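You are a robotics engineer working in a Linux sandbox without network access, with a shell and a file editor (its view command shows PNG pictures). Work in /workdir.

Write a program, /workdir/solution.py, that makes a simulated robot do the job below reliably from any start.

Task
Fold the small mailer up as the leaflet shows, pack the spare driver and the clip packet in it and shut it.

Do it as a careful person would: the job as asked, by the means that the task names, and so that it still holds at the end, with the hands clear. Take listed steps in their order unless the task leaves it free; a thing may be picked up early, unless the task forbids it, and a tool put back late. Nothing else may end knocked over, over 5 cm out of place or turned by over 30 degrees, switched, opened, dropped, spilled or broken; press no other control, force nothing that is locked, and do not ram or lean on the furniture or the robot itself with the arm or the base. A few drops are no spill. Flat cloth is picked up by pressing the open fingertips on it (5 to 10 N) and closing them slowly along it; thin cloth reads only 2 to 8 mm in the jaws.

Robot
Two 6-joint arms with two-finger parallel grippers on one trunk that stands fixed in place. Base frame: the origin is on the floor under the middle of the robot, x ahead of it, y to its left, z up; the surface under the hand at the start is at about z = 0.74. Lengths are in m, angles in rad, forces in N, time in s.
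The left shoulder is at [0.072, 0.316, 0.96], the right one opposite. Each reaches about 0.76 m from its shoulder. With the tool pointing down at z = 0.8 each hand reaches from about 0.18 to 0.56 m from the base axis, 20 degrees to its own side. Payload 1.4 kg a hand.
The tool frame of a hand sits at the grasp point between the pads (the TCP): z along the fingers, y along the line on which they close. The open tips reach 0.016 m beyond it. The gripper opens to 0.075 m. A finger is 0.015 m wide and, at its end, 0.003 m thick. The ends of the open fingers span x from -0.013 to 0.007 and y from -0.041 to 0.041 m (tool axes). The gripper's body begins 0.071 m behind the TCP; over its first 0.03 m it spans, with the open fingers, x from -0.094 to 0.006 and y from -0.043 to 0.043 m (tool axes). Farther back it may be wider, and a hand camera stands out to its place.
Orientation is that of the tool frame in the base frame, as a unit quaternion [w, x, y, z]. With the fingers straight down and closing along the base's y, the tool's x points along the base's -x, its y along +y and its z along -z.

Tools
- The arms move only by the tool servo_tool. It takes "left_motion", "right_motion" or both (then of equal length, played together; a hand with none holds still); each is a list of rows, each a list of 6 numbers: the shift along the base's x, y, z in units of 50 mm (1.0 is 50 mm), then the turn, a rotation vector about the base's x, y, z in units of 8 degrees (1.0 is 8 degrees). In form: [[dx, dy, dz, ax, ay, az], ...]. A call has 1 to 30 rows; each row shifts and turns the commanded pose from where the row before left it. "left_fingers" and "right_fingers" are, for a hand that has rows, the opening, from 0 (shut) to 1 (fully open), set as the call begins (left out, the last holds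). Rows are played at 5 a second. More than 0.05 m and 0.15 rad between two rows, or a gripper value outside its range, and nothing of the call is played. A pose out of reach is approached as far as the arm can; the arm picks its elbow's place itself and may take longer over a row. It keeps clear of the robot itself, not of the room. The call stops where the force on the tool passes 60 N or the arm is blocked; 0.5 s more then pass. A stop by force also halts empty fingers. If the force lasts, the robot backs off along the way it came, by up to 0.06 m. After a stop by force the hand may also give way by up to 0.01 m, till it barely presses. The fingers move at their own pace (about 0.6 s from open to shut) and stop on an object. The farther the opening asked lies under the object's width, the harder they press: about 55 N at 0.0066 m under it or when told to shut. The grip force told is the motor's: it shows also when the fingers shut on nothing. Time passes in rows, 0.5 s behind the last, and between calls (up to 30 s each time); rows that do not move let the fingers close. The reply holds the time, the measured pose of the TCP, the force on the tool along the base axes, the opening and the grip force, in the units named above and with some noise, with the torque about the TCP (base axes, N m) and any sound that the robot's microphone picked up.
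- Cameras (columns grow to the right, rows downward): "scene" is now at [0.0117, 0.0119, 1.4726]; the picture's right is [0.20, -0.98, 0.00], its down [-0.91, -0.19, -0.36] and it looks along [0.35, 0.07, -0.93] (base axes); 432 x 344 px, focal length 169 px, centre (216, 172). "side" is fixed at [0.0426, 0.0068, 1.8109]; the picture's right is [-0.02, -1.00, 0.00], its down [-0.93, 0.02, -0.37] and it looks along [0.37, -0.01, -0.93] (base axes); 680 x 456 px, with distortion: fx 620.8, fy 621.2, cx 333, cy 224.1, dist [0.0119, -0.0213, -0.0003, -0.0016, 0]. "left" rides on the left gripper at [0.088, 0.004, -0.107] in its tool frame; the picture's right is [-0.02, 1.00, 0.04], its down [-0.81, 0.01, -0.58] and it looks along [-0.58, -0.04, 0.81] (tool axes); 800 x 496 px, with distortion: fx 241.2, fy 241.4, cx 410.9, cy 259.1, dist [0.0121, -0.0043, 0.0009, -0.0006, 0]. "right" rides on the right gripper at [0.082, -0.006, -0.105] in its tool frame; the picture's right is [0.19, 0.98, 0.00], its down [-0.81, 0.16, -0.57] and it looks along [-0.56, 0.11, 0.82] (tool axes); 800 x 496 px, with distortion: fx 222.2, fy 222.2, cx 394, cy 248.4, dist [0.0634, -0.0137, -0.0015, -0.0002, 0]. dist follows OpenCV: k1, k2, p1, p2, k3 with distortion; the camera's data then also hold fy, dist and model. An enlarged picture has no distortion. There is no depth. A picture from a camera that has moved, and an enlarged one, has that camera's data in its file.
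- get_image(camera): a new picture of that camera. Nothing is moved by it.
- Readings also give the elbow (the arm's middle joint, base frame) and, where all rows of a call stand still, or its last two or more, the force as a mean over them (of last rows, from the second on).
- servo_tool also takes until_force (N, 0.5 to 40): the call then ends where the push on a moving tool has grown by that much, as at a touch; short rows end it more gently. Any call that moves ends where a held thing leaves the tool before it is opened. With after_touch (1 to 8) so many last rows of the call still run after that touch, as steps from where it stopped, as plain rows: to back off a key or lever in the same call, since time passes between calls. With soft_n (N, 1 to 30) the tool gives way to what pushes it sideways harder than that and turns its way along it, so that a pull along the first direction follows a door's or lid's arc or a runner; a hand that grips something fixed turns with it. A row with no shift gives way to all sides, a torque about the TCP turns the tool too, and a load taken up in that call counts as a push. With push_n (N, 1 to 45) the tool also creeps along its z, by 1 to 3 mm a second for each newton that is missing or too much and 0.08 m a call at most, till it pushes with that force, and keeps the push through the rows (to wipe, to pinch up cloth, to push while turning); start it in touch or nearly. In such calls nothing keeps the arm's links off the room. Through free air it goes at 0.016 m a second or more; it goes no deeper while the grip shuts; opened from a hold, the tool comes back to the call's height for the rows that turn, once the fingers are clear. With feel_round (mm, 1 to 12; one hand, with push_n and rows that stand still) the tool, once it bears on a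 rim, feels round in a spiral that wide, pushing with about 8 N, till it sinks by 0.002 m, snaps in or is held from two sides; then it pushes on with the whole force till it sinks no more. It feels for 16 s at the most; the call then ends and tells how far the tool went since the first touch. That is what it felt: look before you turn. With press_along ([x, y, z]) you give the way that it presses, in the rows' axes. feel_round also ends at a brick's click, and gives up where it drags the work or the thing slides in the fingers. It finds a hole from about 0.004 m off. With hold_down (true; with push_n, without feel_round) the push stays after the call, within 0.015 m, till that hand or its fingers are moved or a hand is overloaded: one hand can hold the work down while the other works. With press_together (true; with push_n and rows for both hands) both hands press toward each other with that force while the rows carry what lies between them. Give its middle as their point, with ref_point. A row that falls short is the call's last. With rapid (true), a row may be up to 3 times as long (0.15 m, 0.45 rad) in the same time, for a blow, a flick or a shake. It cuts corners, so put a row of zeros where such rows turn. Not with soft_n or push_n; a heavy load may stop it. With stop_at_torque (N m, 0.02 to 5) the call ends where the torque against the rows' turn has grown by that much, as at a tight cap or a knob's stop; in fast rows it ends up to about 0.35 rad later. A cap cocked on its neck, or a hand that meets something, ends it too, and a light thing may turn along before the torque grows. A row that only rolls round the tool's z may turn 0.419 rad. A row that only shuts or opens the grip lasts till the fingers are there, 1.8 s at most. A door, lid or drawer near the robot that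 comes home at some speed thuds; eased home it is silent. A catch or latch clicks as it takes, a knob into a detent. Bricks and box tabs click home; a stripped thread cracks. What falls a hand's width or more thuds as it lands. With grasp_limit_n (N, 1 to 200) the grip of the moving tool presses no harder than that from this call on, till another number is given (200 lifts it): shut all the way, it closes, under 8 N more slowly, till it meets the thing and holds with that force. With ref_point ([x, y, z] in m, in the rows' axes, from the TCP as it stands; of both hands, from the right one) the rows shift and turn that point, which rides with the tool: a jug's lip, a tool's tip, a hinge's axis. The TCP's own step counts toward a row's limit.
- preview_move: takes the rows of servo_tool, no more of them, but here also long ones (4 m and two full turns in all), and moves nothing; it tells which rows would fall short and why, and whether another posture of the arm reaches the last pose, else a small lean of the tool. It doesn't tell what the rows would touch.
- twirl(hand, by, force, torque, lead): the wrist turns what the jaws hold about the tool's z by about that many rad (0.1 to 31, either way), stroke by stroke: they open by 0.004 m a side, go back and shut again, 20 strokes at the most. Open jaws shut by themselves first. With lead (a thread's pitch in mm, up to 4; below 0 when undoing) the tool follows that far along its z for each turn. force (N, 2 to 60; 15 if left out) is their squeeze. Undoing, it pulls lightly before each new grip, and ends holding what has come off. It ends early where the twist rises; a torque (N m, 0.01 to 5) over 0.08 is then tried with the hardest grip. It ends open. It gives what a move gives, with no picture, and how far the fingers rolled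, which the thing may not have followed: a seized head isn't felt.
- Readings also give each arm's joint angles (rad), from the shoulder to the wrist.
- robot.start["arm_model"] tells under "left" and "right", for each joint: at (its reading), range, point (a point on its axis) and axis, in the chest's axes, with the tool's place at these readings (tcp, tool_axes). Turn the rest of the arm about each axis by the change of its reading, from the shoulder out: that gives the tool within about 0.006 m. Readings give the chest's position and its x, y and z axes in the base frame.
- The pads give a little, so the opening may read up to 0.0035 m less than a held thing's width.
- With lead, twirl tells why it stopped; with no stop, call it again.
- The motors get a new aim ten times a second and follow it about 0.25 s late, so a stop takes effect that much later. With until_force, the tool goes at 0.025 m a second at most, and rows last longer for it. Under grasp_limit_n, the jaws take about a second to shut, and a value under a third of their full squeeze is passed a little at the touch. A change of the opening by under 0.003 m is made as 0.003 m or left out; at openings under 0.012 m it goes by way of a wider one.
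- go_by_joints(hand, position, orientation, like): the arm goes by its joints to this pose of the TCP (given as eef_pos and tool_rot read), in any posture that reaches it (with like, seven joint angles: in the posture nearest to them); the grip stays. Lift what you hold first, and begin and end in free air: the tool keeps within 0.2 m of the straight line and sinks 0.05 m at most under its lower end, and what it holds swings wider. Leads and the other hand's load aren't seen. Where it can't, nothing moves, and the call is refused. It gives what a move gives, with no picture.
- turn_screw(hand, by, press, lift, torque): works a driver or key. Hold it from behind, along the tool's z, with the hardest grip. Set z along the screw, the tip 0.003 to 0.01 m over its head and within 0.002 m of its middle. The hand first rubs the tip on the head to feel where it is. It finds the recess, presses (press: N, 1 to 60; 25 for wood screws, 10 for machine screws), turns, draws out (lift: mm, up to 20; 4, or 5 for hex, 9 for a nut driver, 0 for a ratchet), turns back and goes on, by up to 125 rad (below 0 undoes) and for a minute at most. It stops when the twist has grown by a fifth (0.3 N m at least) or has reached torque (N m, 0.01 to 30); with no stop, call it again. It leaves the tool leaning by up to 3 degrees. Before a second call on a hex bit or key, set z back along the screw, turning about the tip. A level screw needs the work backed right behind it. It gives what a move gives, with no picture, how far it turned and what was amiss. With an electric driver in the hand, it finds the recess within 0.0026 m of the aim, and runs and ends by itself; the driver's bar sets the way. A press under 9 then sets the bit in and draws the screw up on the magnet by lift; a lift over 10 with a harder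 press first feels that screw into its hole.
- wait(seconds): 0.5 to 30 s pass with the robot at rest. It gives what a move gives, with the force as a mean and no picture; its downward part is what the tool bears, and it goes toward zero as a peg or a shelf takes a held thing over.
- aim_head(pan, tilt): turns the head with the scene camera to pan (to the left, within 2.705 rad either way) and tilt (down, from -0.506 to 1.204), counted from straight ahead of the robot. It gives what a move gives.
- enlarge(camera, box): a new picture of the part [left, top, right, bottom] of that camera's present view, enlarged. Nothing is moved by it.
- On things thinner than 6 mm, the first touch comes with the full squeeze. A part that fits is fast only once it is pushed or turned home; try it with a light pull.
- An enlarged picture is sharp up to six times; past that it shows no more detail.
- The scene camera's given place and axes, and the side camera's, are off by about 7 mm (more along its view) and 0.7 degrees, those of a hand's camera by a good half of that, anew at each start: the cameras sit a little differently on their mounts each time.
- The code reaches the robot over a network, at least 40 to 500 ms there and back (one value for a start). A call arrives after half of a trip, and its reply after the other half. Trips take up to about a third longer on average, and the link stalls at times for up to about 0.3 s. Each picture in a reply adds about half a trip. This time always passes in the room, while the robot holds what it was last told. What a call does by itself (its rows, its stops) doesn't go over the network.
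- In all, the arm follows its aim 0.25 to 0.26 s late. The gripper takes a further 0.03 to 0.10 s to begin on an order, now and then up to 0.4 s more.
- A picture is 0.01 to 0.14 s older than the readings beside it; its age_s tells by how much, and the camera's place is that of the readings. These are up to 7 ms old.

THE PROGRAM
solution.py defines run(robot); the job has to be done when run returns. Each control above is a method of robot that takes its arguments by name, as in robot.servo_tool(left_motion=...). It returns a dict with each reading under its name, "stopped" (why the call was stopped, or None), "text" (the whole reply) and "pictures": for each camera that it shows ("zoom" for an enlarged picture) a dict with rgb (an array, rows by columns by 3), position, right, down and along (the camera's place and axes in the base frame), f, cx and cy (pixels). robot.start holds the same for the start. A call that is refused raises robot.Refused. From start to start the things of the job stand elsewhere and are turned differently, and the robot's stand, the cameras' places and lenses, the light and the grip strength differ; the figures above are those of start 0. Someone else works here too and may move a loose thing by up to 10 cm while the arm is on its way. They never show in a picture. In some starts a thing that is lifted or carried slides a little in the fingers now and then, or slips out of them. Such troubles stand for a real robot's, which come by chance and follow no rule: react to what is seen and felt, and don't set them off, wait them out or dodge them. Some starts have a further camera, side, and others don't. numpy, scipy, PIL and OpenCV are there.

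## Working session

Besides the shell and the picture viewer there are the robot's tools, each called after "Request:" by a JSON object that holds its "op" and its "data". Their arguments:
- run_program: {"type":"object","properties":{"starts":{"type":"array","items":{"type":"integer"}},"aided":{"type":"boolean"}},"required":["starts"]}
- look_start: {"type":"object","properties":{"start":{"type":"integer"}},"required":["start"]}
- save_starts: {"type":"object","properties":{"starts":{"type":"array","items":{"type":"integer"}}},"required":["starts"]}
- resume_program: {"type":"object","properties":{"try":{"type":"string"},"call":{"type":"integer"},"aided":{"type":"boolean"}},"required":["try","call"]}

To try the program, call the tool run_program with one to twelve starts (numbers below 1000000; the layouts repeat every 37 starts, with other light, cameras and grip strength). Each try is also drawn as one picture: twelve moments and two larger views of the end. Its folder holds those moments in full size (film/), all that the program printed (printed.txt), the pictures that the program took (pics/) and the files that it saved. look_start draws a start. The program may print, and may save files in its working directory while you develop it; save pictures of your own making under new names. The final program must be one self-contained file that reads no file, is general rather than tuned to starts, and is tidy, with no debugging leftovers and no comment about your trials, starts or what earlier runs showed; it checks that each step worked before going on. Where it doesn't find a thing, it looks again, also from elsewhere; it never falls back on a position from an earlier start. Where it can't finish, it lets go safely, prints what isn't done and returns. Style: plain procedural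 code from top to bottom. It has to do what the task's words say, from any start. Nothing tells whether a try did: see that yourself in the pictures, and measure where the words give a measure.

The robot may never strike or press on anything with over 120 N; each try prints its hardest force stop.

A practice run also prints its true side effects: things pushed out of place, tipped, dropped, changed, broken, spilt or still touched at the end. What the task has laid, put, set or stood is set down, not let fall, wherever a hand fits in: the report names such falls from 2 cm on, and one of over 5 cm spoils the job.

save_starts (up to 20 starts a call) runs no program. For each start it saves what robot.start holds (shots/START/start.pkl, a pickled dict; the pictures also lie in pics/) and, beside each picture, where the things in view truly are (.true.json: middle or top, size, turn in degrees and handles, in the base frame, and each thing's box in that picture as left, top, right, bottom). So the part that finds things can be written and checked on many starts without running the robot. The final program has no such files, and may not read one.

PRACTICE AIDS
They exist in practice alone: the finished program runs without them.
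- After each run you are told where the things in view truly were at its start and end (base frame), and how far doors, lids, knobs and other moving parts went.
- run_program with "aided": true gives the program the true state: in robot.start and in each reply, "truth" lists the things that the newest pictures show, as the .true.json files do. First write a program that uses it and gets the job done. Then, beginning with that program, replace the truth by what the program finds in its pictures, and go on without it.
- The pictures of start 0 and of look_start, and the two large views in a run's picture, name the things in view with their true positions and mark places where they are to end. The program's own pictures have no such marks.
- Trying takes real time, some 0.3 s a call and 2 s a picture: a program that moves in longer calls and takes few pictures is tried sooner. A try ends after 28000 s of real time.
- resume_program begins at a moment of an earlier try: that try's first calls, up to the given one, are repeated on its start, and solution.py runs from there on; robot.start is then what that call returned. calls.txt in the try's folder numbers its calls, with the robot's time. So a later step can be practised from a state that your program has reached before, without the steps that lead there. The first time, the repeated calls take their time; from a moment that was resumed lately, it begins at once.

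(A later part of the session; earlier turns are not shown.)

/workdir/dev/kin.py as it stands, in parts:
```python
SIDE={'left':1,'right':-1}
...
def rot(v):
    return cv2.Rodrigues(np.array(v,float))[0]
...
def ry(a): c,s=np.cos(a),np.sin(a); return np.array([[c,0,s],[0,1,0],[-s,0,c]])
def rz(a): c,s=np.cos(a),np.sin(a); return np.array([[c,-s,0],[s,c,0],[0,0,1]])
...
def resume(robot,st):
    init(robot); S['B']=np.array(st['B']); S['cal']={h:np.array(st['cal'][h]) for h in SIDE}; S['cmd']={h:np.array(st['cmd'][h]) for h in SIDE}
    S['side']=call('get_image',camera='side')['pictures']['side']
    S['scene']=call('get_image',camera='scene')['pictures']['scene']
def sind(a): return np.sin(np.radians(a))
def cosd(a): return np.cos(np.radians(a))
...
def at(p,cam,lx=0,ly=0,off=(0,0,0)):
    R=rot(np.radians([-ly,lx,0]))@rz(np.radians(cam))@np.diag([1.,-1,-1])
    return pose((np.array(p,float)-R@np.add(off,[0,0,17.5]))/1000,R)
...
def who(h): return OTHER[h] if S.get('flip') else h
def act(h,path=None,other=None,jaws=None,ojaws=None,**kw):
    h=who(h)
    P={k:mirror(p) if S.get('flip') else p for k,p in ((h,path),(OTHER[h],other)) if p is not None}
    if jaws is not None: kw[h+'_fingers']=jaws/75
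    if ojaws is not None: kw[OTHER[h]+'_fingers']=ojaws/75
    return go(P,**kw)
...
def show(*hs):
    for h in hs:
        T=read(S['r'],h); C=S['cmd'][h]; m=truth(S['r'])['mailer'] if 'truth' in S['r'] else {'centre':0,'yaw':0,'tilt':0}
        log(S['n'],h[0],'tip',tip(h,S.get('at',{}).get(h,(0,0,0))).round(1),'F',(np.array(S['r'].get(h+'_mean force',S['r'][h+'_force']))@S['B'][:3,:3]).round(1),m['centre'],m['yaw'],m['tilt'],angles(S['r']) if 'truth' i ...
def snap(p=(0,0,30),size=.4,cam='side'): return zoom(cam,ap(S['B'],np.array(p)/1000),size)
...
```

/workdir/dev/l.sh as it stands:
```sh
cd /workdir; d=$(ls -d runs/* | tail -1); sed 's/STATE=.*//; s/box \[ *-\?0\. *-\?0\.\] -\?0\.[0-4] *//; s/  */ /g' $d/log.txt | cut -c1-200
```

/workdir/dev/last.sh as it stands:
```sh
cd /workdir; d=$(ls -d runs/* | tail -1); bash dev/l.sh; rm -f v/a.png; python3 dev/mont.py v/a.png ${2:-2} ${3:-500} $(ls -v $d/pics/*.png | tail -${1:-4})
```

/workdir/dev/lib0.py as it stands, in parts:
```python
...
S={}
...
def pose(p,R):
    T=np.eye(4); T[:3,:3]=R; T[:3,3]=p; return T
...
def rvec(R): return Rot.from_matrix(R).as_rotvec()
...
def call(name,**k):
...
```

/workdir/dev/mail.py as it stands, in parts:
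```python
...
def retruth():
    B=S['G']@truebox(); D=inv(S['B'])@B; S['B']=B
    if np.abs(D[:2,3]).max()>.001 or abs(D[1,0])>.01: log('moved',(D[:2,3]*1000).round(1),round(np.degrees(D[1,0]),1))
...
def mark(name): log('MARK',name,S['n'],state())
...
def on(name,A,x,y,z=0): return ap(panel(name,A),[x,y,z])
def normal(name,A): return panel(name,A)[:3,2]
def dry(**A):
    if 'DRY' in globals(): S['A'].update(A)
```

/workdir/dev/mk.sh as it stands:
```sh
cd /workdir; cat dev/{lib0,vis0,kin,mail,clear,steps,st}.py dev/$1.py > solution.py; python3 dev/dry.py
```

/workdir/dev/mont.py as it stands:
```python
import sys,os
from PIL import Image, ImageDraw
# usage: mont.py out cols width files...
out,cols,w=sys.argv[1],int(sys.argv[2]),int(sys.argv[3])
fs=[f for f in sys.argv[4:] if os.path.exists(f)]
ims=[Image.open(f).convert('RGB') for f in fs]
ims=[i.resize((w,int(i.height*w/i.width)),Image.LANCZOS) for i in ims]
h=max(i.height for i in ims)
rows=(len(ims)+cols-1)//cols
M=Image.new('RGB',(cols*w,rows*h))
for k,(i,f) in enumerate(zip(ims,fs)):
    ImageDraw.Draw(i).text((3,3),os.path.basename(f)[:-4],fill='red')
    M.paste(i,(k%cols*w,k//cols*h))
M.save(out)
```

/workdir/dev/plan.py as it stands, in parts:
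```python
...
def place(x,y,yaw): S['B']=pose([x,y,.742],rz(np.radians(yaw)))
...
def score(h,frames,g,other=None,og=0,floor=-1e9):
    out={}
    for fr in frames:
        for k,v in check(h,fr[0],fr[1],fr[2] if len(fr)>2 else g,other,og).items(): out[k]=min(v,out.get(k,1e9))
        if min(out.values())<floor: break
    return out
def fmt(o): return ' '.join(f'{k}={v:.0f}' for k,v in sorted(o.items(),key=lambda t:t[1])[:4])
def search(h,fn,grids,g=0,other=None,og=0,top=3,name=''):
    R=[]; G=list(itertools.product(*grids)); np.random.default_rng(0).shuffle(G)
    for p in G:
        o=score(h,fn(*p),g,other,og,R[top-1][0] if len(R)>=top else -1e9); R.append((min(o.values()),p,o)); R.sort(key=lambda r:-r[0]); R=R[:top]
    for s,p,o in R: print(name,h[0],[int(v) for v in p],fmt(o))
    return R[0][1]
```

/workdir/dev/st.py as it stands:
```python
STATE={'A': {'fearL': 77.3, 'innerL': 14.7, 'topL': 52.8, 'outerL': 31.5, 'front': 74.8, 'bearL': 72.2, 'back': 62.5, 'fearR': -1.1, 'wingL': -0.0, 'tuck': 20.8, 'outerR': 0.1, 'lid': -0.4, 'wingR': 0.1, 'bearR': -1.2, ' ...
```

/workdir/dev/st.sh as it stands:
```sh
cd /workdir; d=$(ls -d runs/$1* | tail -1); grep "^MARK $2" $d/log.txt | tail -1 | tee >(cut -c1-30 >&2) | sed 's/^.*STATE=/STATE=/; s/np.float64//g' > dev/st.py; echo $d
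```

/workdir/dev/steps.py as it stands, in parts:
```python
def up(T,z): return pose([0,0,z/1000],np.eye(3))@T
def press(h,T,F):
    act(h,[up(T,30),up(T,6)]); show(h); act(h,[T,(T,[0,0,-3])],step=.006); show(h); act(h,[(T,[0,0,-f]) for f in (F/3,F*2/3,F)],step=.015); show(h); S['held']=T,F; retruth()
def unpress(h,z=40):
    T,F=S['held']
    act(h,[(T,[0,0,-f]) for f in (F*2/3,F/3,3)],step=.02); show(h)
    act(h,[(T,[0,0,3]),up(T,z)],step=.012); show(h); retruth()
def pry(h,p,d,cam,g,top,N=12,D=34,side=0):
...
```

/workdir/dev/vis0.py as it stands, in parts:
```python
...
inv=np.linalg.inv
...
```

Request:
{"op": "resume_program", "data": {"try": "044_start14", "call": 219, "aided": true}}

```text
start 14: the program ran to its end; ended at 401 s after 14 calls; force stops 0; side effects: spares is still touched; picture: runs/045_start14/film.png
truly, at the start (base frame, m): small mailer middle [0.47, -0.174, 0.742], turned 15.0 degrees; spare driver middle [0.607, 0.267, 0.75], turned -141.0 degrees; small mailer inside top [0.469, -0.17, 0.743], turned 15.0 degrees; clip packet middle [0.373, -0.358, 0.748], turned -50.0 degrees; small mailer left outer wall middle [0.357, -0.204, 0.742], turned to -0.0 degrees (shut 90.0, open 0.0); small mailer left wall top middle [0.325, -0.212, 0.742], turned to -0.0 degrees (shut 90.0, open 0.0); small mailer left front ear middle [0.387, -0.278, 0.742], turned to -0.0 degrees (shut 90.0, open 0.0); small mailer left inner wall middle [0.295, -0.22, 0.742], turned to -0.0 degrees (shut 90.0, open 0.0); small mailer left back ear middle [0.346, -0.125, 0.742], turned to 0.0 degrees (shut 90.0, open 0.0); small mailer front wall middle [0.491, -0.252, 0.742], turned to 0.0 degrees (shut 90.0, open 0.0); small mailer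 back wall middle [0.45, -0.096, 0.742], turned to -0.0 degrees (shut 90.0, open 0.0); small mailer left lid wing middle [0.335, -0.044, 0.742], turned to 0.0 degrees (shut 90.0, open 0.0); small mailer lid middle [0.43, -0.02, 0.742], turned to -0.0 degrees (shut 90.0, open 0.0); small mailer right front ear middle [0.594, -0.223, 0.742], turned to -0.0 degrees (shut 90.0, open 0.0); small mailer right outer wall middle [0.584, -0.144, 0.742], turned to -0.0 degrees (shut 90.0, open 0.0); small mailer right back ear middle [0.554, -0.07, 0.742], turned to 0.0 degrees (shut 90.0, open 0.0)
truly, at the end (base frame, m): small mailer middle [0.412, -0.007, 0.742], turned -92.0 degrees; spare driver middle [0.607, 0.267, 0.75], turned -141.0 degrees; small mailer inside top [0.416, -0.007, 0.743], turned -92.0 degrees; clip packet middle [0.373, -0.358, 0.748], turned -50.0 degrees; small mailer front wall middle [0.352, -0.005, 0.769], turned to 73.6 degrees (shut 90.0, open 0.0); small mailer back wall middle [0.476, -0.01, 0.768], turned to 62.6 degrees (shut 90.0, open 0.0); small mailer left wall top middle [0.417, 0.117, 0.79], turned to 51.9 degrees (shut 90.0, open 0.0); small mailer right outer wall middle [0.407, -0.125, 0.742], turned to 0.1 degrees (shut 90.0, open 0.0); small mailer left inner wall middle [0.416, 0.09, 0.804], turned to 56.4 degrees (shut 90.0, open 0.0); small mailer right front ear middle [0.348, -0.112, 0.768], turned to -1.1 degrees (shut 90.0, open 0.0); small mailer right back ear middle [0.472, -0.117, 0.766], turned to -1.2 degrees (shut 90.0, open 0.0); small mailer left outer wall middle [0.416, 0.1, 0.764], turned to 50.4 degrees (shut 90.0, open 0.0); small mailer right wall top middle [0.405, -0.157, 0.742], turned to -0.0 degrees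 (shut 90.0, open 0.0); small mailer left front ear middle [0.377, 0.084, 0.775], turned to 77.3 degrees (shut 90.0, open 0.0); small mailer left back ear middle [0.461, 0.083, 0.776], turned to 72.2 degrees (shut 90.0, open 0.0); small mailer left lid wing middle [0.517, 0.087, 0.838], turned to -0.0 degrees (shut 90.0, open 0.0)
truly, parts that move: small mailer left outer wall turns from 90 (shut) to 0 (open) degrees: -0 at the start, -0 to 91.9 on the way, 50.4 at the end; small mailer left wall top turns from 90 (shut) to 0 (open) degrees: -0 at the start, -0 to 91.9 on the way, 51.9 at the end; small mailer left front ear turns from 90 (shut) to 0 (open) degrees: -0 at the start, -0 to 100.9 on the way, 77.3 at the end; small mailer left inner wall turns from 90 (shut) to 0 (open) degrees: -0 at the start, -0 to 110.2 on the way, 56.4 at the end; small mailer left back ear turns from 90 (shut) to 0 (open) degrees: 0 at the start, 0 to 97.3 on the way, 72.2 at the end; small mailer front wall turns from 90 (shut) to 0 (open) degrees: 0 at the start, 0 to 75.4 on the way, 73.6 at the end; small mailer back wall turns from 90 (shut) to 0 (open) degrees: -0 at the start, -0 to 62.6 on the way, 62.6 at the end; small mailer left lid wing turns from 90 (shut) to 0 (open) degrees: 0 at the start, 0 to 0 on the way, -0 at the end
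```

```bash
cd /workdir; bash dev/last.sh 1 1 700
```

```text
221 l [-113.5 -8.9 43. ] F[-0.8 0.3 -2.8] g44.3 fearL=78.2 innerL=19.2 topL=56.6 outerL=59.6 front=74.4 bearL=72.3 back=62.5 fearR=-1.1 tuck=20.8 bearR=-1.2
222 l [-89. -8.8 46.7] F[-2.4 0.2 0.1] g44.3 fearL=90.9 topL=51.4 outerL=89.2 front=72.8 bearL=89.9
223 l [-87.3 -9.4 46.1] F[-3.6 -1.3 1.6] g44.3 fearL=97.0 innerL=27.5 topL=52.1 outerL=91.4 bearL=94.6
224 l [-87. -8.9 44.4] F[-5.3 -3.7 2.6] g44.3 fearL=98.6 innerL=34.4 topL=57.3 bearL=95.6
225 l [-87.2 -8.3 37.1] F[-2.9 -1.3 3.9] g44.3 fearL=100.9 innerL=47.4 topL=62.0 bearL=97.3
226 l [-92. -7.3 29.4] F[-4.3 -3. 6.6] g35.5 fearL=94.7 innerL=73.3 topL=61.2 outerL=90.0 bearL=93.4
MARK over 226 
ARMS 227 0 19 cmd 0 12
227 l [-89.5 -5.7 28.4] F[-4.2 -2.4 6.2] g31.3 fearL=89.0 innerL=84.7 topL=59.8 outerL=88.2 bearL=89.2
ARMS 228 0 12 cmd 0 4
228 l [-87.9 -5.4 28.5] F[-4.4 -3. 6.5] g21.6 innerL=101.7 topL=56.5 outerL=88.9
229 l [-91.3 -3.9 28.6] F[0.6 0.8 4.9] g18.9 innerL=110.2 topL=51.3
MARK shut 229 
230 l [-88.6 -2.8 28.3] F[ 1.1 -0.3 2.5] g34.9 innerL=95.1 topL=53.2 outerL=88.5 bearL=88.7
231 l [-95.9 -12.8 86.9] F[-0.9 -0.6 -1. ] g34.9 fearL=77.4 innerL=56.4 topL=51.9 outerL=50.4 bearL=72.3
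232 l [-165.6 -7.2 97.1] F[ 0.9 1.7 -0.5] g34.9 
MARK sideL 233 
```

```bash
cd /workdir; bash dev/st.sh 037 fpry; cat > dev/f8.py <<'E'
def run(robot):
    resume(robot,STATE)
    act(R,at([20,-190,70],180,0,-50),jaws=0); act(L,[at([-190,160,140],180,-10,0),at([-170,0,100],180,-22,0),at([-14,4,50],180,-25,0)])
    press(L,at([-14,4,2],180,-25,0),28)
    def f(a,k=1):
        B={'front':a}; return at(on('front',B,24,-51.5-46,-2.5),180,np.interp(a,[60,120,160],[0,15,0]),np.interp(a,[15,45,120,160],[-54,-62,-58,-25]),(0,2,0)),normal('front',{'front':a+np.interp(a,[100,130],[0,20])})*k*4
    act(R,[at([24,-130,3],180,0,-54),at([24,-105,1],180,0,-54)],step=.015); show(R)
    for a in (25,45,65,90,110,130):
        dry(front=a); act(R,[f(a-10,.8),f(a,.8)],step=.012); show(R)
    unpress(L,40); act(L,[at([-150,0,90],180,-22,0)]); show(R)
    for a in (140,148,156,164):
        dry(front=a); act(R,[f(a,1.5)],step=.006,rest=2); show(R)
    call('wait',seconds=6); snap((0,0,60),.4); show(R)
    act(R,[f(a,0) for a in (150,130,110,90,70,55)]+[at([30,-150,80],180,0,-50)],step=.02); show(R); dry(front=78)
    snap((0,0,60),.4); show(R)
    mark('front')
E
bash dev/mk.sh f8
```

```text
runs/037_start14
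HIT 123 right {'f:front': (-1, 1)}
ARMS 128 1 9 cmd 1 7
ARMS 129 0 9 cmd 2 15
ARMS 130 0 9 cmd 0 7
calls 139MARK fpry 115 STATE={'A': {'fe
```

Request:
{"op": "resume_program", "data": {"try": "037_start14", "call": 115, "aided": true}}

```text
start 14: the program ran to its end; ended at 233 s after 18 calls; force stops 0; side effects: spares front is still touched; spares hangs over the edge; picture: runs/046_start14/film.png
truly, at the start (base frame, m): small mailer middle [0.47, -0.174, 0.742], turned 15.0 degrees; spare driver middle [0.607, 0.267, 0.75], turned -141.0 degrees; small mailer inside top [0.469, -0.17, 0.743], turned 15.0 degrees; clip packet middle [0.373, -0.358, 0.748], turned -50.0 degrees; small mailer left outer wall middle [0.357, -0.204, 0.742], turned to -0.0 degrees (shut 90.0, open 0.0); small mailer left wall top middle [0.325, -0.212, 0.742], turned to -0.0 degrees (shut 90.0, open 0.0); small mailer left front ear middle [0.387, -0.278, 0.742], turned to -0.0 degrees (shut 90.0, open 0.0); small mailer left inner wall middle [0.295, -0.22, 0.742], turned to -0.0 degrees (shut 90.0, open 0.0); small mailer left back ear middle [0.346, -0.125, 0.742], turned to 0.0 degrees (shut 90.0, open 0.0); small mailer front wall middle [0.491, -0.252, 0.742], turned to 0.0 degrees (shut 90.0, open 0.0); small mailer back wall middle [0.45, -0.096, 0.742], turned to -0.0 degrees (shut 90.0, open 0.0); small mailer left lid wing middle [0.335, -0.044, 0.742], turned to 0.0 degrees (shut 90.0, open 0.0); small mailer lid middle [0.43, -0.02, 0.742], turned to -0.0 degrees (shut 90.0, open 0.0); small mailer right front ear middle [0.594, -0.223, 0.742], turned to -0.0 degrees (shut 90.0, open 0.0); small mailer right outer wall middle [0.584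, -0.144, 0.742], turned to -0.0 degrees (shut 90.0, open 0.0); small mailer right back ear middle [0.554, -0.07, 0.742], turned to 0.0 degrees (shut 90.0, open 0.0)
truly, at the end (base frame, m): small mailer middle [0.409, -0.007, 0.742], turned 15.0 degrees; spare driver middle [0.607, 0.267, 0.75], turned -141.0 degrees; small mailer inside top [0.408, -0.003, 0.743], turned 15.0 degrees; clip packet middle [0.373, -0.358, 0.748], turned -50.0 degrees; small mailer front wall middle [0.426, -0.07, 0.767], turned to 60.0 degrees (shut 90.0, open 0.0); small mailer right front ear middle [0.53, -0.042, 0.766], turned to 0.1 degrees (shut 90.0, open 0.0); small mailer left front ear middle [0.322, -0.097, 0.766], turned to 0.0 degrees (shut 90.0, open 0.0); small mailer left wall top middle [0.264, -0.045, 0.742], turned to -0.0 degrees (shut 90.0, open 0.0); small mailer left inner wall middle [0.234, -0.053, 0.741], turned to -0.0 degrees (shut 90.0, open 0.0); small mailer left outer wall middle [0.296, -0.037, 0.742], turned to -0.3 degrees (shut 90.0, open 0.0); small mailer right outer wall middle [0.523, 0.023, 0.742], turned to 0.0 degrees (shut 90.0, open 0.0); small mailer left lid wing middle [0.293, 0.048, 0.846], turned to 0.1 degrees (shut 90.0, open 0.0); small mailer left back ear middle [0.29, 0.024, 0.768], turned to -1.2 degrees (shut 90.0, open 0.0); small mailer back wall middle [0.394, 0.051, 0.77], turned to 73.2 degrees (shut 90.0, open 0.0); small mailer right wall top middle [0.554, 0.032, 0.742], turned to -0.0 degrees (shut 90.0, open 0.0); small mailer right back ear middle [0.498, 0.079, 0.768], turned to -1.3 degrees (shut 90.0, open 0.0)
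truly, parts that move: small mailer left outer wall turns from 90 (shut) to 0 (open) degrees: -0 at the start, -0.3 to -0 on the way, -0.3 at the end; small mailer left wall top turns from 90 (shut) to 0 (open) degrees: -0 at the start, -0 to -0 on the way, -0 at the end; small mailer left front ear turns from 90 (shut) to 0 (open) degrees: -0 at the start, -0 to -0 on the way, 0 at the end; small mailer left inner wall turns from 90 (shut) to 0 (open) degrees: -0 at the start, -0 to -0 on the way, -0 at the end; small mailer left back ear turns from 90 (shut) to 0 (open) degrees: 0 at the start, -1.2 to 0 on the way, -1.2 at the end; small mailer front wall turns from 90 (shut) to 0 (open) degrees: 0 at the start, 0 to 110.9 on the way, 60 at the end; small mailer back wall turns from 90 (shut) to 0 (open) degrees: -0 at the start, -0 to 76.5 on the way, 73.2 at the end; small mailer left lid wing turns from 90 (shut) to 0 (open) degrees: 0 at the start, 0 to 0.1 on the way, 0.1 at the end
```

```bash
cd /workdir; bash dev/last.sh 2 2 600
```

```text
119 l [-12.6 5.9 12.3] F[-1.8 2.6 1.2] g0.0 front=14.1 bearL=-1.2 back=76.5 tuck=20.8 lid=0.9 bearR=-1.3
120 l [-15.6 5.9 3.6] F[-2.3 4.9 3.8] g0.0 
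121 l [-16.2 6.7 2.4] F[ 1.1 -0.8 27.8] g0.0 
122 r [ 23.9 -108.2 1.5] F[ 2.9 -1.2 -1.1] g0.0 
123 r [ 23. -96.1 21.7] F[-2. -1.3 -2.3] g0.0 front=28.9
124 r [ 23.1 -90. 30.9] F[ 1.6 -5.1 -2. ] g0.0 front=39.1
125 r [ 23. -82. 38.] F[-0.9 -4.1 -1.4] g0.0 front=51.0
126 r [ 22.8 -58.9 49.2] F[-3.2 -3.1 1. ] g0.0 front=80.4
127 r [ 26.7 -43.2 47.7] F[-0.5 -3.3 1.9] g0.0 front=100.2
ARMS 128 1 16 cmd 1 12
128 r [ 26.8 -41.1 27.5] F[ 7.1 -6.7 0.4] g0.0 front=110.9
129 l [-16.8 9. 4.5] F[ 3. -3.3 4.4] g0.0 box [-1. 15.] 5.8 front=85.9 back=74.7
ARMS 130 0 14 cmd 0 14
130 l [-14.2 5.3 38.9] F[ 1.4 -2.8 -0.9] g0.0 box [-4. 31.] 7.9 2 front=61.4 back=74.1
moved [-3.7 30.5] 7.9
131 r [ 21.4 -64.2 26.9] F[ 1.8 -1.8 0.1] g0.0 3 front=60.6
ARMS 132 0 14 cmd 0 8
132 r [ 22.3 -21.8 10.6] F[ 0.9 -0.6 -0. ] g0.0 box [-1. 40.] 3.7 front=60.0 back=73.2
ARMS 133 0 14 cmd 0 8
TEXT 133 right hand out of reach, approached as far as the arm can: row 1 (row 1: the arm would meet the other arm; short by 0.002 m and 0.052 rad)
```

```bash
cd /workdir/dev; cat > p1.py <<'E'
from plan import *
place(.43,-.07,0)
def f(a,x=30,lx=15,ly=-55,c=180):
    B={'front':a}; return at(on('front',B,x,-51.5-46,-3),c,lx,ly,(0,2,0)),normal('front',B)*6
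AA=[{'back':84,'tuck':20,'front':a} for a in (160,130)]
for x,lx,ly in ((45,10,-45),(55,0,-45),(55,15,-45),(65,10,-35)):
  p=search('left',lambda x,y,c,lx,ly:[((at([x,y,1.5],c,lx,ly,(0,0,0)),[0,0,-28]),A) for A in AA],[(0,-15),(12,),(150,180,210),(-15,-25,-35),(0,-5,-10)],0,other=f(160,x,lx,ly),name='hold',top=2)
  print(x,lx,ly,fmt(score('right',[(f(A['front'],x,lx,ly),A) for A in AA],0,at([p[0],p[1],1.5],*p[2:]))))
E
python3 p1.py
```

```text
hold l [-15, 12, 180, -25, -5] f:front=7 b:lid=8 arm=22 plate=47
hold l [0, 12, 180, -25, -5] f:front=7 arm=7 b:lid=8 plate=61
45 10 -45 arm=19 f:front=29 b:table=36 J=51
hold l [-15, 12, 180, -25, -5] f:front=7 b:lid=8 arm=14 plate=47
hold l [-15, 12, 180, -25, -10] f:front=5 arm=10 b:lid=17 plate=54
55 0 -45 arm=10 f:front=40 b:table=49 J=75
hold l [-15, 12, 180, -15, -5] f:front=8 b:lid=8 arm=19 J=58
hold l [-15, 12, 180, -25, -5] f:front=7 b:lid=8 arm=31 plate=47
55 15 -45 arm=17 J=18 f:front=23 b:table=29
hold l [-15, 12, 180, -15, -5] f:front=8 b:lid=8 arm=14 J=58
hold l [-15, 12, 180, -25, -5] f:front=7 b:lid=8 arm=13 plate=47
65 10 -35 arm=8 J=30 f:front=35 b:table=51
```

```bash
cd /workdir; cat > dev/f8.py <<'E'
def run(robot):
    resume(robot,STATE)
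    act(R,at([48,-190,70],180,0,-50),jaws=0); act(L,[at([-190,160,140],180,-10,0),at([-170,0,100],180,-22,0),at([-15,12,50],180,-24,-5)])
    press(L,at([-15,12,2],180,-24,-5),32)
    def f(a,k=1):
        B={'front':a}; return at(on('front',B,48,-51.5-45,-2.5),180,np.interp(a,[60,120],[0,11]),np.interp(a,[15,45,120,160],[-54,-62,-58,-43]),(0,2,0)),normal('front',B)*k
    act(R,[at([48,-130,3],180,0,-54),at([48,-105,1],180,0,-54)],step=.015); show(R)
    for a,F in ((25,3),(45,4.5),(65,4.7),(90,4.7),(110,4.7),(130,5),(140,5.5),(148,6),(156,7),(162,8)):
        dry(front=a); act(R,[f(a-6,F),f(a,F)],step=.012); show(R)
    call('wait',seconds=6); snap((0,0,60),.4); show(R)
    act(R,[f(a,0) for a in (150,130,110,90,70,55)]+[at([30,-150,80],180,0,-50)],step=.02); show(R); dry(front=78)
    unpress(L,60); snap((0,0,60),.4); show(R)
    mark('front')
E
bash dev/mk.sh f8
```

```text
HIT 123 right {'f:front': (-1, 1)}
ARMS 132 0 22 cmd 1 14
calls 138
```

Request:
{"op": "resume_program", "data": {"try": "037_start14", "call": 115, "aided": true}}

```text
start 14: the program ran to its end; ended at 243 s after 23 calls; force stops 0; side effects: none; picture: runs/047_start14/film.png
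truly, at the start (base frame, m): small mailer middle [0.47, -0.174, 0.742], turned 15.0 degrees; spare driver middle [0.607, 0.267, 0.75], turned -141.0 degrees; small mailer inside top [0.469, -0.17, 0.743], turned 15.0 degrees; clip packet middle [0.373, -0.358, 0.748], turned -50.0 degrees; small mailer left outer wall middle [0.357, -0.204, 0.742], turned to -0.0 degrees (shut 90.0, open 0.0); small mailer left wall top middle [0.325, -0.212, 0.742], turned to -0.0 degrees (shut 90.0, open 0.0); small mailer left front ear middle [0.387, -0.278, 0.742], turned to -0.0 degrees (shut 90.0, open 0.0); small mailer left inner wall middle [0.295, -0.22, 0.742], turned to -0.0 degrees (shut 90.0, open 0.0); small mailer left back ear middle [0.346, -0.125, 0.742], turned to 0.0 degrees (shut 90.0, open 0.0); small mailer front wall middle [0.491, -0.252, 0.742], turned to 0.0 degrees (shut 90.0, open 0.0); small mailer back wall middle [0.45, -0.096, 0.742], turned to -0.0 degrees (shut 90.0, open 0.0); small mailer left lid wing middle [0.335, -0.044, 0.742], turned to 0.0 degrees (shut 90.0, open 0.0); small mailer lid middle [0.43, -0.02, 0.742], turned to -0.0 degrees (shut 90.0, open 0.0); small mailer right front ear middle [0.594, -0.223, 0.742], turned to -0.0 degrees (shut 90.0, open 0.0); small mailer right outer wall middle [0.584, -0.144, 0.742], turned to -0.0 degrees (shut 90.0, open 0.0); small mailer right back ear middle [0.554, -0.07, 0.742], turned to 0.0 degrees (shut 90.0, open 0.0)
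truly, at the end (base frame, m): small mailer middle [0.423, -0.076, 0.742], turned 3.0 degrees; spare driver middle [0.607, 0.267, 0.75], turned -141.0 degrees; small mailer inside top [0.423, -0.072, 0.743], turned 3.0 degrees; clip packet middle [0.373, -0.358, 0.748], turned -50.0 degrees; small mailer back wall middle [0.42, -0.017, 0.77], turned to 76.5 degrees (shut 90.0, open 0.0); small mailer lid middle [0.419, 0.0, 0.847], turned to 0.8 degrees (shut 90.0, open 0.0); small mailer front wall middle [0.426, -0.129, 0.771], turned to 85.5 degrees (shut 90.0, open 0.0); small mailer left lid wing middle [0.321, -0.005, 0.847], turned to 0.1 degrees (shut 90.0, open 0.0); small mailer left back ear middle [0.312, -0.023, 0.769], turned to -1.2 degrees (shut 90.0, open 0.0); small mailer left front ear middle [0.319, -0.139, 0.769], turned to -9.5 degrees (shut 90.0, open 0.0); small mailer left outer wall middle [0.306, -0.082, 0.742], turned to -0.1 degrees (shut 90.0, open 0.0); small mailer tuck flap middle [0.418, 0.008, 0.921], turned to 20.8 degrees (shut 90.0, open 0.0); small mailer right lid wing middle [0.517, 0.006, 0.847], turned to 0.1 degrees (shut 90.0, open 0.0); small mailer right front ear middle [0.533, -0.127, 0.769], turned to -9.5 degrees (shut 90.0, open 0.0); small mailer right back ear middle [0.527, -0.011, 0.769], turned to -1.3 degrees (shut 90.0, open 0.0); small mailer left wall top middle [0.273, -0.084, 0.742], turned to -0.0 degrees (shut 90.0, open 0.0)
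truly, parts that move: small mailer left outer wall turns from 90 (shut) to 0 (open) degrees: -0 at the start, -0.1 to -0 on the way, -0.1 at the end; small mailer left wall top turns from 90 (shut) to 0 (open) degrees: -0 at the start, -0 to -0 on the way, -0 at the end; small mailer left front ear turns from 90 (shut) to 0 (open) degrees: -0 at the start, -23.2 to -0 on the way, -9.5 at the end; small mailer left inner wall turns from 90 (shut) to 0 (open) degrees: -0 at the start, -0 to -0 on the way, -0 at the end; small mailer left back ear turns from 90 (shut) to 0 (open) degrees: 0 at the start, -1.2 to 0 on the way, -1.2 at the end; small mailer front wall turns from 90 (shut) to 0 (open) degrees: 0 at the start, 0 to 144.7 on the way, 85.5 at the end; small mailer back wall turns from 90 (shut) to 0 (open) degrees: -0 at the start, -0 to 76.5 on the way, 76.5 at the end; small mailer left lid wing turns from 90 (shut) to 0 (open) degrees: 0 at the start, 0 to 0.1 on the way, 0.1 at the end
```

```bash
cd /workdir; bash dev/last.sh 2 2 600
```

```text
119 l [-15.1 12.5 12.2] F[ 0.4 -0.7 1.1] g0.0 front=14.1 bearL=-1.2 back=76.5 tuck=20.8 lid=0.9 bearR=-1.3
120 l [-16.6 13.3 4. ] F[-1.9 3.5 2.2] g0.0 
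121 l [-17.9 14.1 2.6] F[-0.3 1.5 31.9] g0.0 
122 r [ 49. -108.7 1.4] F[ 1. -2.3 1. ] g0.0 
123 r [ 47.3 -94.9 21.1] F[ 3.9 -4.1 -3.2] g0.0 front=28.6
124 r [ 46.7 -85.7 34.1] F[ 0.8 -4.4 -2.9] g0.0 front=44.6
125 r [ 46.8 -73. 43.2] F[-1.7 -4.2 -0.4] g0.0 front=62.7
126 r [ 46.3 -51.4 49.7] F[-7.2 -2.2 1.4] g0.0 front=88.7
127 r [ 49.1 -36.9 47.6] F[-3.2 -3.8 1.6] g0.0 front=106.6
128 r [ 49.4 -20.2 38.4] F[ 4.8 -3.4 1. ] g0.0 front=130.4
129 r [ 49.6 -17.4 35.4] F[ 1.5 -2.6 3.4] g0.0 fearL=-1.7 front=135.4 fearR=-1.7
130 r [ 49.9 -15.9 34.2] F[-0.9 -3.9 5.6] g0.0 fearL=-5.1 front=137.6 fearR=-5.1
131 r [ 50.1 -14.4 32.1] F[ 0.6 -4.7 8.3] g0.0 fearL=-12.0 front=140.8 fearR=-12.0
132 r [ 49.9 -13. 30.6] F[-0.7 -4.6 10.6] g0.0 fearL=-18.1 front=143.2 fearR=-18.1
134 r [ 50. -12.5 29.7] F[ 0.5 -4.1 9.5] g0.0 fearL=-23.2 front=144.7 fearR=-23.2
135 r [ 29.9 -147.2 80.4] F[ 3.9 -1.3 -2. ] g0.0 fearL=-9.5 front=85.5 fearR=-9.5
136 l [-16.1 13.8 3.9] F[-3. 3. 3.8] g0.0 
137 l [-17.2 13.7 62.8] F[-3.1 6.1 -0.2] g0.0 
138 r [ 29.4 -147.8 80.2] F[ 0.5 -0.1 -0.9] g0.0 
MARK front 138 
```

```bash
cd /workdir; bash dev/st.sh 047 front; cat >> dev/steps.py <<'E'
def turn(goal):
    T=at([-68,-53,36],180,-25,0); B=S['B']
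    act(R,at([-100,-330,150],180,0,-10))
    act(L,up(T,50),jaws=40); act(L,T); act(L,T,jaws=0,grasp_limit_n=15,rest=4); show(L)
    a=rvec(goal[:3,:3]@B[:3,:3].T)
    act(L,[inv(B)@pose(B[:3,3]*(1-t)+t*goal[:3,3],rot(a*t)@B[:3,:3])@T for t in np.linspace(0,1,17)[1:]],rest=1)
    STATE['B']=S['B']=goal; show(L)
    act(L,T,jaws=40,grasp_limit_n=200,rest=1); act(L,up(T,60)); show(L); retruth()
def aside(h): act(h,at([-190*SIDE[h],-30,120],270,-20*SIDE[h],-20))
def nm(n): return n+('R' if S.get('flip') else 'L')
def ears():
    act(R,at([30,0,100],0,25,-5),at([-170,-90,110],270,-40,-15),jaws=0,ojaws=0)
    press(R,at([25,0,2],0,25,-5),18)
    for n,s,w in (('fear',-1,'front'),('bear',1,'back')):
        def f(a,k=1,r=37):
            A={w:np.interp(a,[-20,20,90,135],[74,86,84,76]),n+'L':a}
            return at(on(n+'L',A,-84.8-r,s*(51.5+24),-5),270,np.interp(a,[0,60],[-45,-55]),-15 if s<0 else np.interp(a,[0,60],[5,-30])),normal(n+'L',A)*1.5*k
        act(L,[up(f(-20,0,75)[0],15),up(f(-20,0)[0],8)]); show(L)
        for a in (45,90,135):
            dry(**{nm(n):a}); act(L,[f(a-30),f(a-15),f(a)],step=.012); show(L)
        call('wait',seconds=5)
        act(L,[f(a,0) for a in (110,85,60)]+[at([-160,0,35],270,-50,-15)],step=.02); dry(**{nm(n):72}); show(L)
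def nudge():
    act(L,[at([x,y,45],270,-45,-15) for x,y in ((-150,-80),(-75,-95),(-75,-75))]); act(L,at([-75,-56,45],270,-45,-15),step=.008); show(L)
    act(L,[at([x,y,45],270,-45,-15) for x,y in ((-75,-85),(-170,-60))])
    f=lambda a,x=-114:at(on('wingL',{'back':a},x,168,-7),270,-55,-15)
    act(L,[f(52,-160),f(52)]); act(L,[f(70),f(92)],step=.015); show(L); act(L,[f(72),f(72,-170)]); show(L)
def lift():
    def f(x,z,l,F=0): return at([x,-22,z],270,-l,0,(0,2,0)),np.array([.5,0,.8])*F
    act(L,[f(-240,50,40),f(-230,4,54)],jaws=0); act(L,[f(-204,1,54)],step=.012); show(L)
    act(L,[f(x,z,l,1) for x,z,l in ((-198,15,56),(-187,35,60),(-172,55,62),(-152,75,62),(-125,90,62),(-95,97,55))],step=.01); show(L)
    call('wait',seconds=4); dry(**{nm('outer'):35,nm('inner'):20})
    act(L,[f(x,z,l) for x,z,l in ((-125,90,55),(-200,55,65))]); show(L)
def crease():
    def f(o,e,out=0):
        p=on('outerL',{'outerL':o},-146.4,-8,0)+out*np.array([-cosd(e),0,sind(e)])
        return pose(p/1000,ry(np.radians(e-90)))@at([0,0,0],270,0,-23)
    o,e=35,55
    act(L,[f(o,e-20,90),f(o,e,80)],jaws=36); act(L,f(o,e),step=.015)
    act(L,f(o,e),jaws=0,rest=2); show(L)
    act(L,[f(o,e) for o,e in ((33,70),(30,85),(24,100),(18,115),(15,125))],step=.008); show(L)
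    call('wait',seconds=6); show(L)
    act(L,[f(24,110),f(32,98)],step=.008)
    act(L,f(32,98),jaws=30,rest=1); act(L,f(32,95,80)); show(L); dry(**{nm('outer'):32,nm('inner'):15,nm('top'):53}); retruth()
def clamp():
    T=at([85,0,2],270,0,-27)
    act(R,[up(T,80),up(T,24)],jaws=50); show(R)
    act(R,up(T,24),jaws=0,grasp_limit_n=4,rest=6); show(R)
    act(R,[(up(T,12),[0,0,-5]),(T,[0,0,-8])],step=.006); show(R)
    act(R,(T,[0,0,-20]),step=.01); show(R); S['held']=T,20
def roll():
    def f(x,z,l,g=44,F=(0,0,0)):
        T=at([0,0,0],270,0,-25,(0,g/2,0)); return pose([x/1000,-.004,z/1000],ry(-np.radians(l)))@T,np.array(F),(0,-g/2,0)
    sg=-1 if S.get('flip') else 1; S['at']={who(L):(0,22*sg,0)}
    act(L,[f(-190,110,30),f(-170,35,68),f(-135,30,68),f(-112,42,60,F=(1,0,0))],jaws=44,step=.012); show(L); dry(**{nm('outer'):90,nm('inner'):90,nm('top'):90})
    for w in (f(-89,44,50,F=(2,0,0)),f(-89,44,30,F=(2,0,0)),f(-89,40,22,F=(1.5,0,-2)),f(-89,30,16,F=(1.5,0,-2)),f(-89,20,12,F=(1.5,0,-2))):
        act(L,w,step=.008); show(L)
    for g,l in ((32,6),(20,0)):
        S['at']={who(L):(0,sg*g/2,0)}; act(L,f(-89,16,l,g,F=(2,0,-1)),jaws=g,rest=1); show(L)
    act(L,f(-90,16,0,10),jaws=0,grasp_limit_n=25,rest=4); show(L); S['at']={}
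    act(L,f(-90,16,0,10),jaws=35,grasp_limit_n=200,rest=2); show(L)
    act(L,f(-90,90,0,10)); show(L)
E
cat > dev/f13.py <<'E'
def run(robot):
    resume(robot,STATE)
    turn(S['G']@pose([.42,0,S['tz']],rz(-np.pi/2))); aside(L); aside(R)
    for S['flip'] in (False,True):
        pry(L,(-142,-22),(-1,0),270,66.7,38,side=15); aside(L); dry(**{nm('inner'):18})
    mark('spry')
    S['flip']=False; ears(); unpress(R,80); aside(R); aside(L)
    S['flip']=True; ears(); nudge(); snap((0,0,40),.5); mark('ears')
    lift(); unpress(R,80); aside(R); crease(); aside(L); mark('crease')
    clamp(); snap((0,0,40),.5); mark('clamp')
    roll(); aside(L); snap((0,0,40),.5); mark('roll')
E
bash dev/mk.sh f13
```

```text
runs/047_start14
HIT 144 left {'f:front': (-1, 0), 'b:wingL': (-25, 7), 'f:wingL': (-1, 13), 'f:bearL': (-1, 9), 'f:back': (-1, 9), 'b:lid': (-25, 9), 'f:lid': (-1, 12), 'b:tuck': (-25, 11)}
HIT 176 right {'b:tuck': (7, 1)}
HIT 177 right {'b:tuck': (6, 1)}
HIT 178 right {'b:tuck': (6, 2)}
HIT 179 left {'f:fearL': (-1, 1)}
HIT 182 left {'f:fearL': (-1, 2)}
HIT 191 right {'b:tuck': (6, 2)}
HIT 192 right {'b:tuck': (6, 0)}
HIT 196 left {'b:tuck': (7, 1)}
HIT 197 left {'b:tuck': (6, 1)}
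HIT 198 left {'b:tuck': (6, 2)}
HIT 199 right {'f:fearR': (-1, 1)}
HIT 202 right {'f:fearR': (-1, 2)}
HIT 212 right {'f:front': (0, 0), 'f:fearR': (-1, 0)}
HIT 213 right {'f:fearR': (-1, 0), 'f:front': (0, 0)}
HIT 215 right {'f:wingR': (-1, 1)}
HIT 216 right {'f:wingR': (-1, 0)}
HIT 222 right {'f:innerR': (-1, 1)}
HIT 223 left {'b:tuck': (6, 2)}
HIT 224 left {'b:tuck': (6, 0)}
HIT 229 right {'f:innerR': (-1, 3), 'f:topR': (-1, 4), 'f:outerR': (-1, 4), 'f:fearR': (-1, 4), 'b:front': (7, 4)}
HIT 231 right {'f:outerR': (-1, 0), 'f:topR': (-1, 1), 'f:innerR': (-1, 1)}
HIT 232 right {'f:innerR': (-1, 0)}
HIT 237 left {'f:fearL': (-1, 1)}
HIT 238 left {'f:fearL': (-1, 0)}
HIT 240 right {'f:innerR': (-1, 3)}
HIT 241 right {'f:fearR': (0, 0)}
HIT 243 right {'f:fearR': (0, 0)}
HIT 244 right {'f:fearR': (-1, 0)}
HIT 245 right {'f:fearR': (-1, 0)}
HIT 246 right {'f:fearR': (-1, 0), 'f:outerR': (-1, 0)}
ARMS 247 0 7 cmd 0 4
HIT 247 right {'f:topR': (-1, 0), 'f:outerR': (-1, 0), 'f:fearR': (-1, 0)}
ARMS 248 0 14 cmd 0 14
HIT 248 right {'f:outerR': (-1, 0), 'f:topR': (-1, 0)}
ARMS 249 0 14 cmd 0 14
calls 252MARK front 138 STATE={'A': {'f
```

```bash
cd /workdir; sed -i 's/for g,l in ((32,6),(20,0)):/for g,l in ((32,9),(20,5)):/; s/at(\[25,0,2\],0,25,-5),18/at([25,0,2],0,25,-9),18/; s/at(\[30,0,100\],0,25,-5)/at([30,0,100],0,25,-9)/' dev/steps.py; bash dev/mk.sh f13 | grep -v "HIT"
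```

```text
ARMS 248 0 14 cmd 0 14
ARMS 249 0 14 cmd 0 14
calls 252
```

Request:
{"op": "resume_program", "data": {"try": "047_start14", "call": 138, "aided": true}}

```text
start 14: the program ran to its end; ended at 475 s after 114 calls; force stops 0; side effects: spares left side is still touched; picture: runs/048_start14/film.png
truly, at the start (base frame, m): small mailer middle [0.47, -0.174, 0.742], turned 15.0 degrees; spare driver middle [0.607, 0.267, 0.75], turned -141.0 degrees; small mailer inside top [0.469, -0.17, 0.743], turned 15.0 degrees; clip packet middle [0.373, -0.358, 0.748], turned -50.0 degrees; small mailer left outer wall middle [0.357, -0.204, 0.742], turned to -0.0 degrees (shut 90.0, open 0.0); small mailer left wall top middle [0.325, -0.212, 0.742], turned to -0.0 degrees (shut 90.0, open 0.0); small mailer left front ear middle [0.387, -0.278, 0.742], turned to -0.0 degrees (shut 90.0, open 0.0); small mailer left inner wall middle [0.295, -0.22, 0.742], turned to -0.0 degrees (shut 90.0, open 0.0); small mailer left back ear middle [0.346, -0.125, 0.742], turned to 0.0 degrees (shut 90.0, open 0.0); small mailer front wall middle [0.491, -0.252, 0.742], turned to 0.0 degrees (shut 90.0, open 0.0); small mailer back wall middle [0.45, -0.096, 0.742], turned to -0.0 degrees (shut 90.0, open 0.0); small mailer left lid wing middle [0.335, -0.044, 0.742], turned to 0.0 degrees (shut 90.0, open 0.0); small mailer lid middle [0.43, -0.02, 0.742], turned to -0.0 degrees (shut 90.0, open 0.0); small mailer right front ear middle [0.594, -0.223, 0.742], turned to -0.0 degrees (shut 90.0, open 0.0); small mailer right outer wall middle [0.584, -0.144, 0.742], turned to -0.0 degrees (shut 90.0, open 0.0); small mailer right back ear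 middle [0.554, -0.07, 0.742], turned to 0.0 degrees (shut 90.0, open 0.0)
truly, at the end (base frame, m): small mailer middle [0.44, 0.001, 0.742], turned -88.0 degrees; spare driver middle [0.607, 0.267, 0.75], turned -141.0 degrees; small mailer inside top [0.444, 0.001, 0.743], turned -88.0 degrees; clip packet middle [0.373, -0.358, 0.748], turned -50.0 degrees; small mailer left front ear middle [0.386, 0.106, 0.77], turned to 7.6 degrees (shut 90.0, open 0.0); small mailer left outer wall middle [0.437, 0.118, 0.742], turned to 0.0 degrees (shut 90.0, open 0.0); small mailer left wall top middle [0.436, 0.15, 0.742], turned to 1.2 degrees (shut 90.0, open 0.0); small mailer left back ear middle [0.497, 0.11, 0.768], turned to 0.1 degrees (shut 90.0, open 0.0); small mailer left inner wall middle [0.435, 0.18, 0.751], turned to 17.7 degrees (shut 90.0, open 0.0); small mailer front wall middle [0.386, -0.001, 0.771], turned to 85.6 degrees (shut 90.0, open 0.0); small mailer back wall middle [0.5, 0.002, 0.77], turned to 72.3 degrees (shut 90.0, open 0.0); small mailer right inner wall middle [0.446, -0.179, 0.751], turned to 19.4 degrees (shut 90.0, open 0.0); small mailer left lid wing middle [0.521, 0.101, 0.845], turned to 0.0 degrees (shut 90.0, open 0.0); small mailer right front ear middle [0.391, -0.108, 0.77], turned to 4.3 degrees (shut 90.0, open 0.0); small mailer right wall top middle [0.445, -0.149, 0.742], turned to -1.4 degrees (shut 90.0, open 0.0); small mailer right lid wing middle [0.527, -0.095, 0.845], turned to 0.1 degrees (shut 90.0, open 0.0)
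truly, parts that move: small mailer left outer wall turns from 90 (shut) to 0 (open) degrees: -0 at the start, -5.2 to 0.6 on the way, 0 at the end; small mailer left wall top turns from 90 (shut) to 0 (open) degrees: -0 at the start, -0 to 10.5 on the way, 1.2 at the end; small mailer left front ear turns from 90 (shut) to 0 (open) degrees: -0 at the start, -23.2 to 23.8 on the way, 7.6 at the end; small mailer left inner wall turns from 90 (shut) to 0 (open) degrees: -0 at the start, -0 to 42.6 on the way, 17.7 at the end; small mailer left back ear turns from 90 (shut) to 0 (open) degrees: 0 at the start, -1.2 to 0.1 on the way, 0.1 at the end; small mailer front wall turns from 90 (shut) to 0 (open) degrees: 0 at the start, 0 to 144.7 on the way, 85.6 at the end; small mailer back wall turns from 90 (shut) to 0 (open) degrees: -0 at the start, -0 to 76.5 on the way, 72.3 at the end; small mailer left lid wing turns from 90 (shut) to 0 (open) degrees: 0 at the start, 0 to 0.1 on the way, 0 at the end
```

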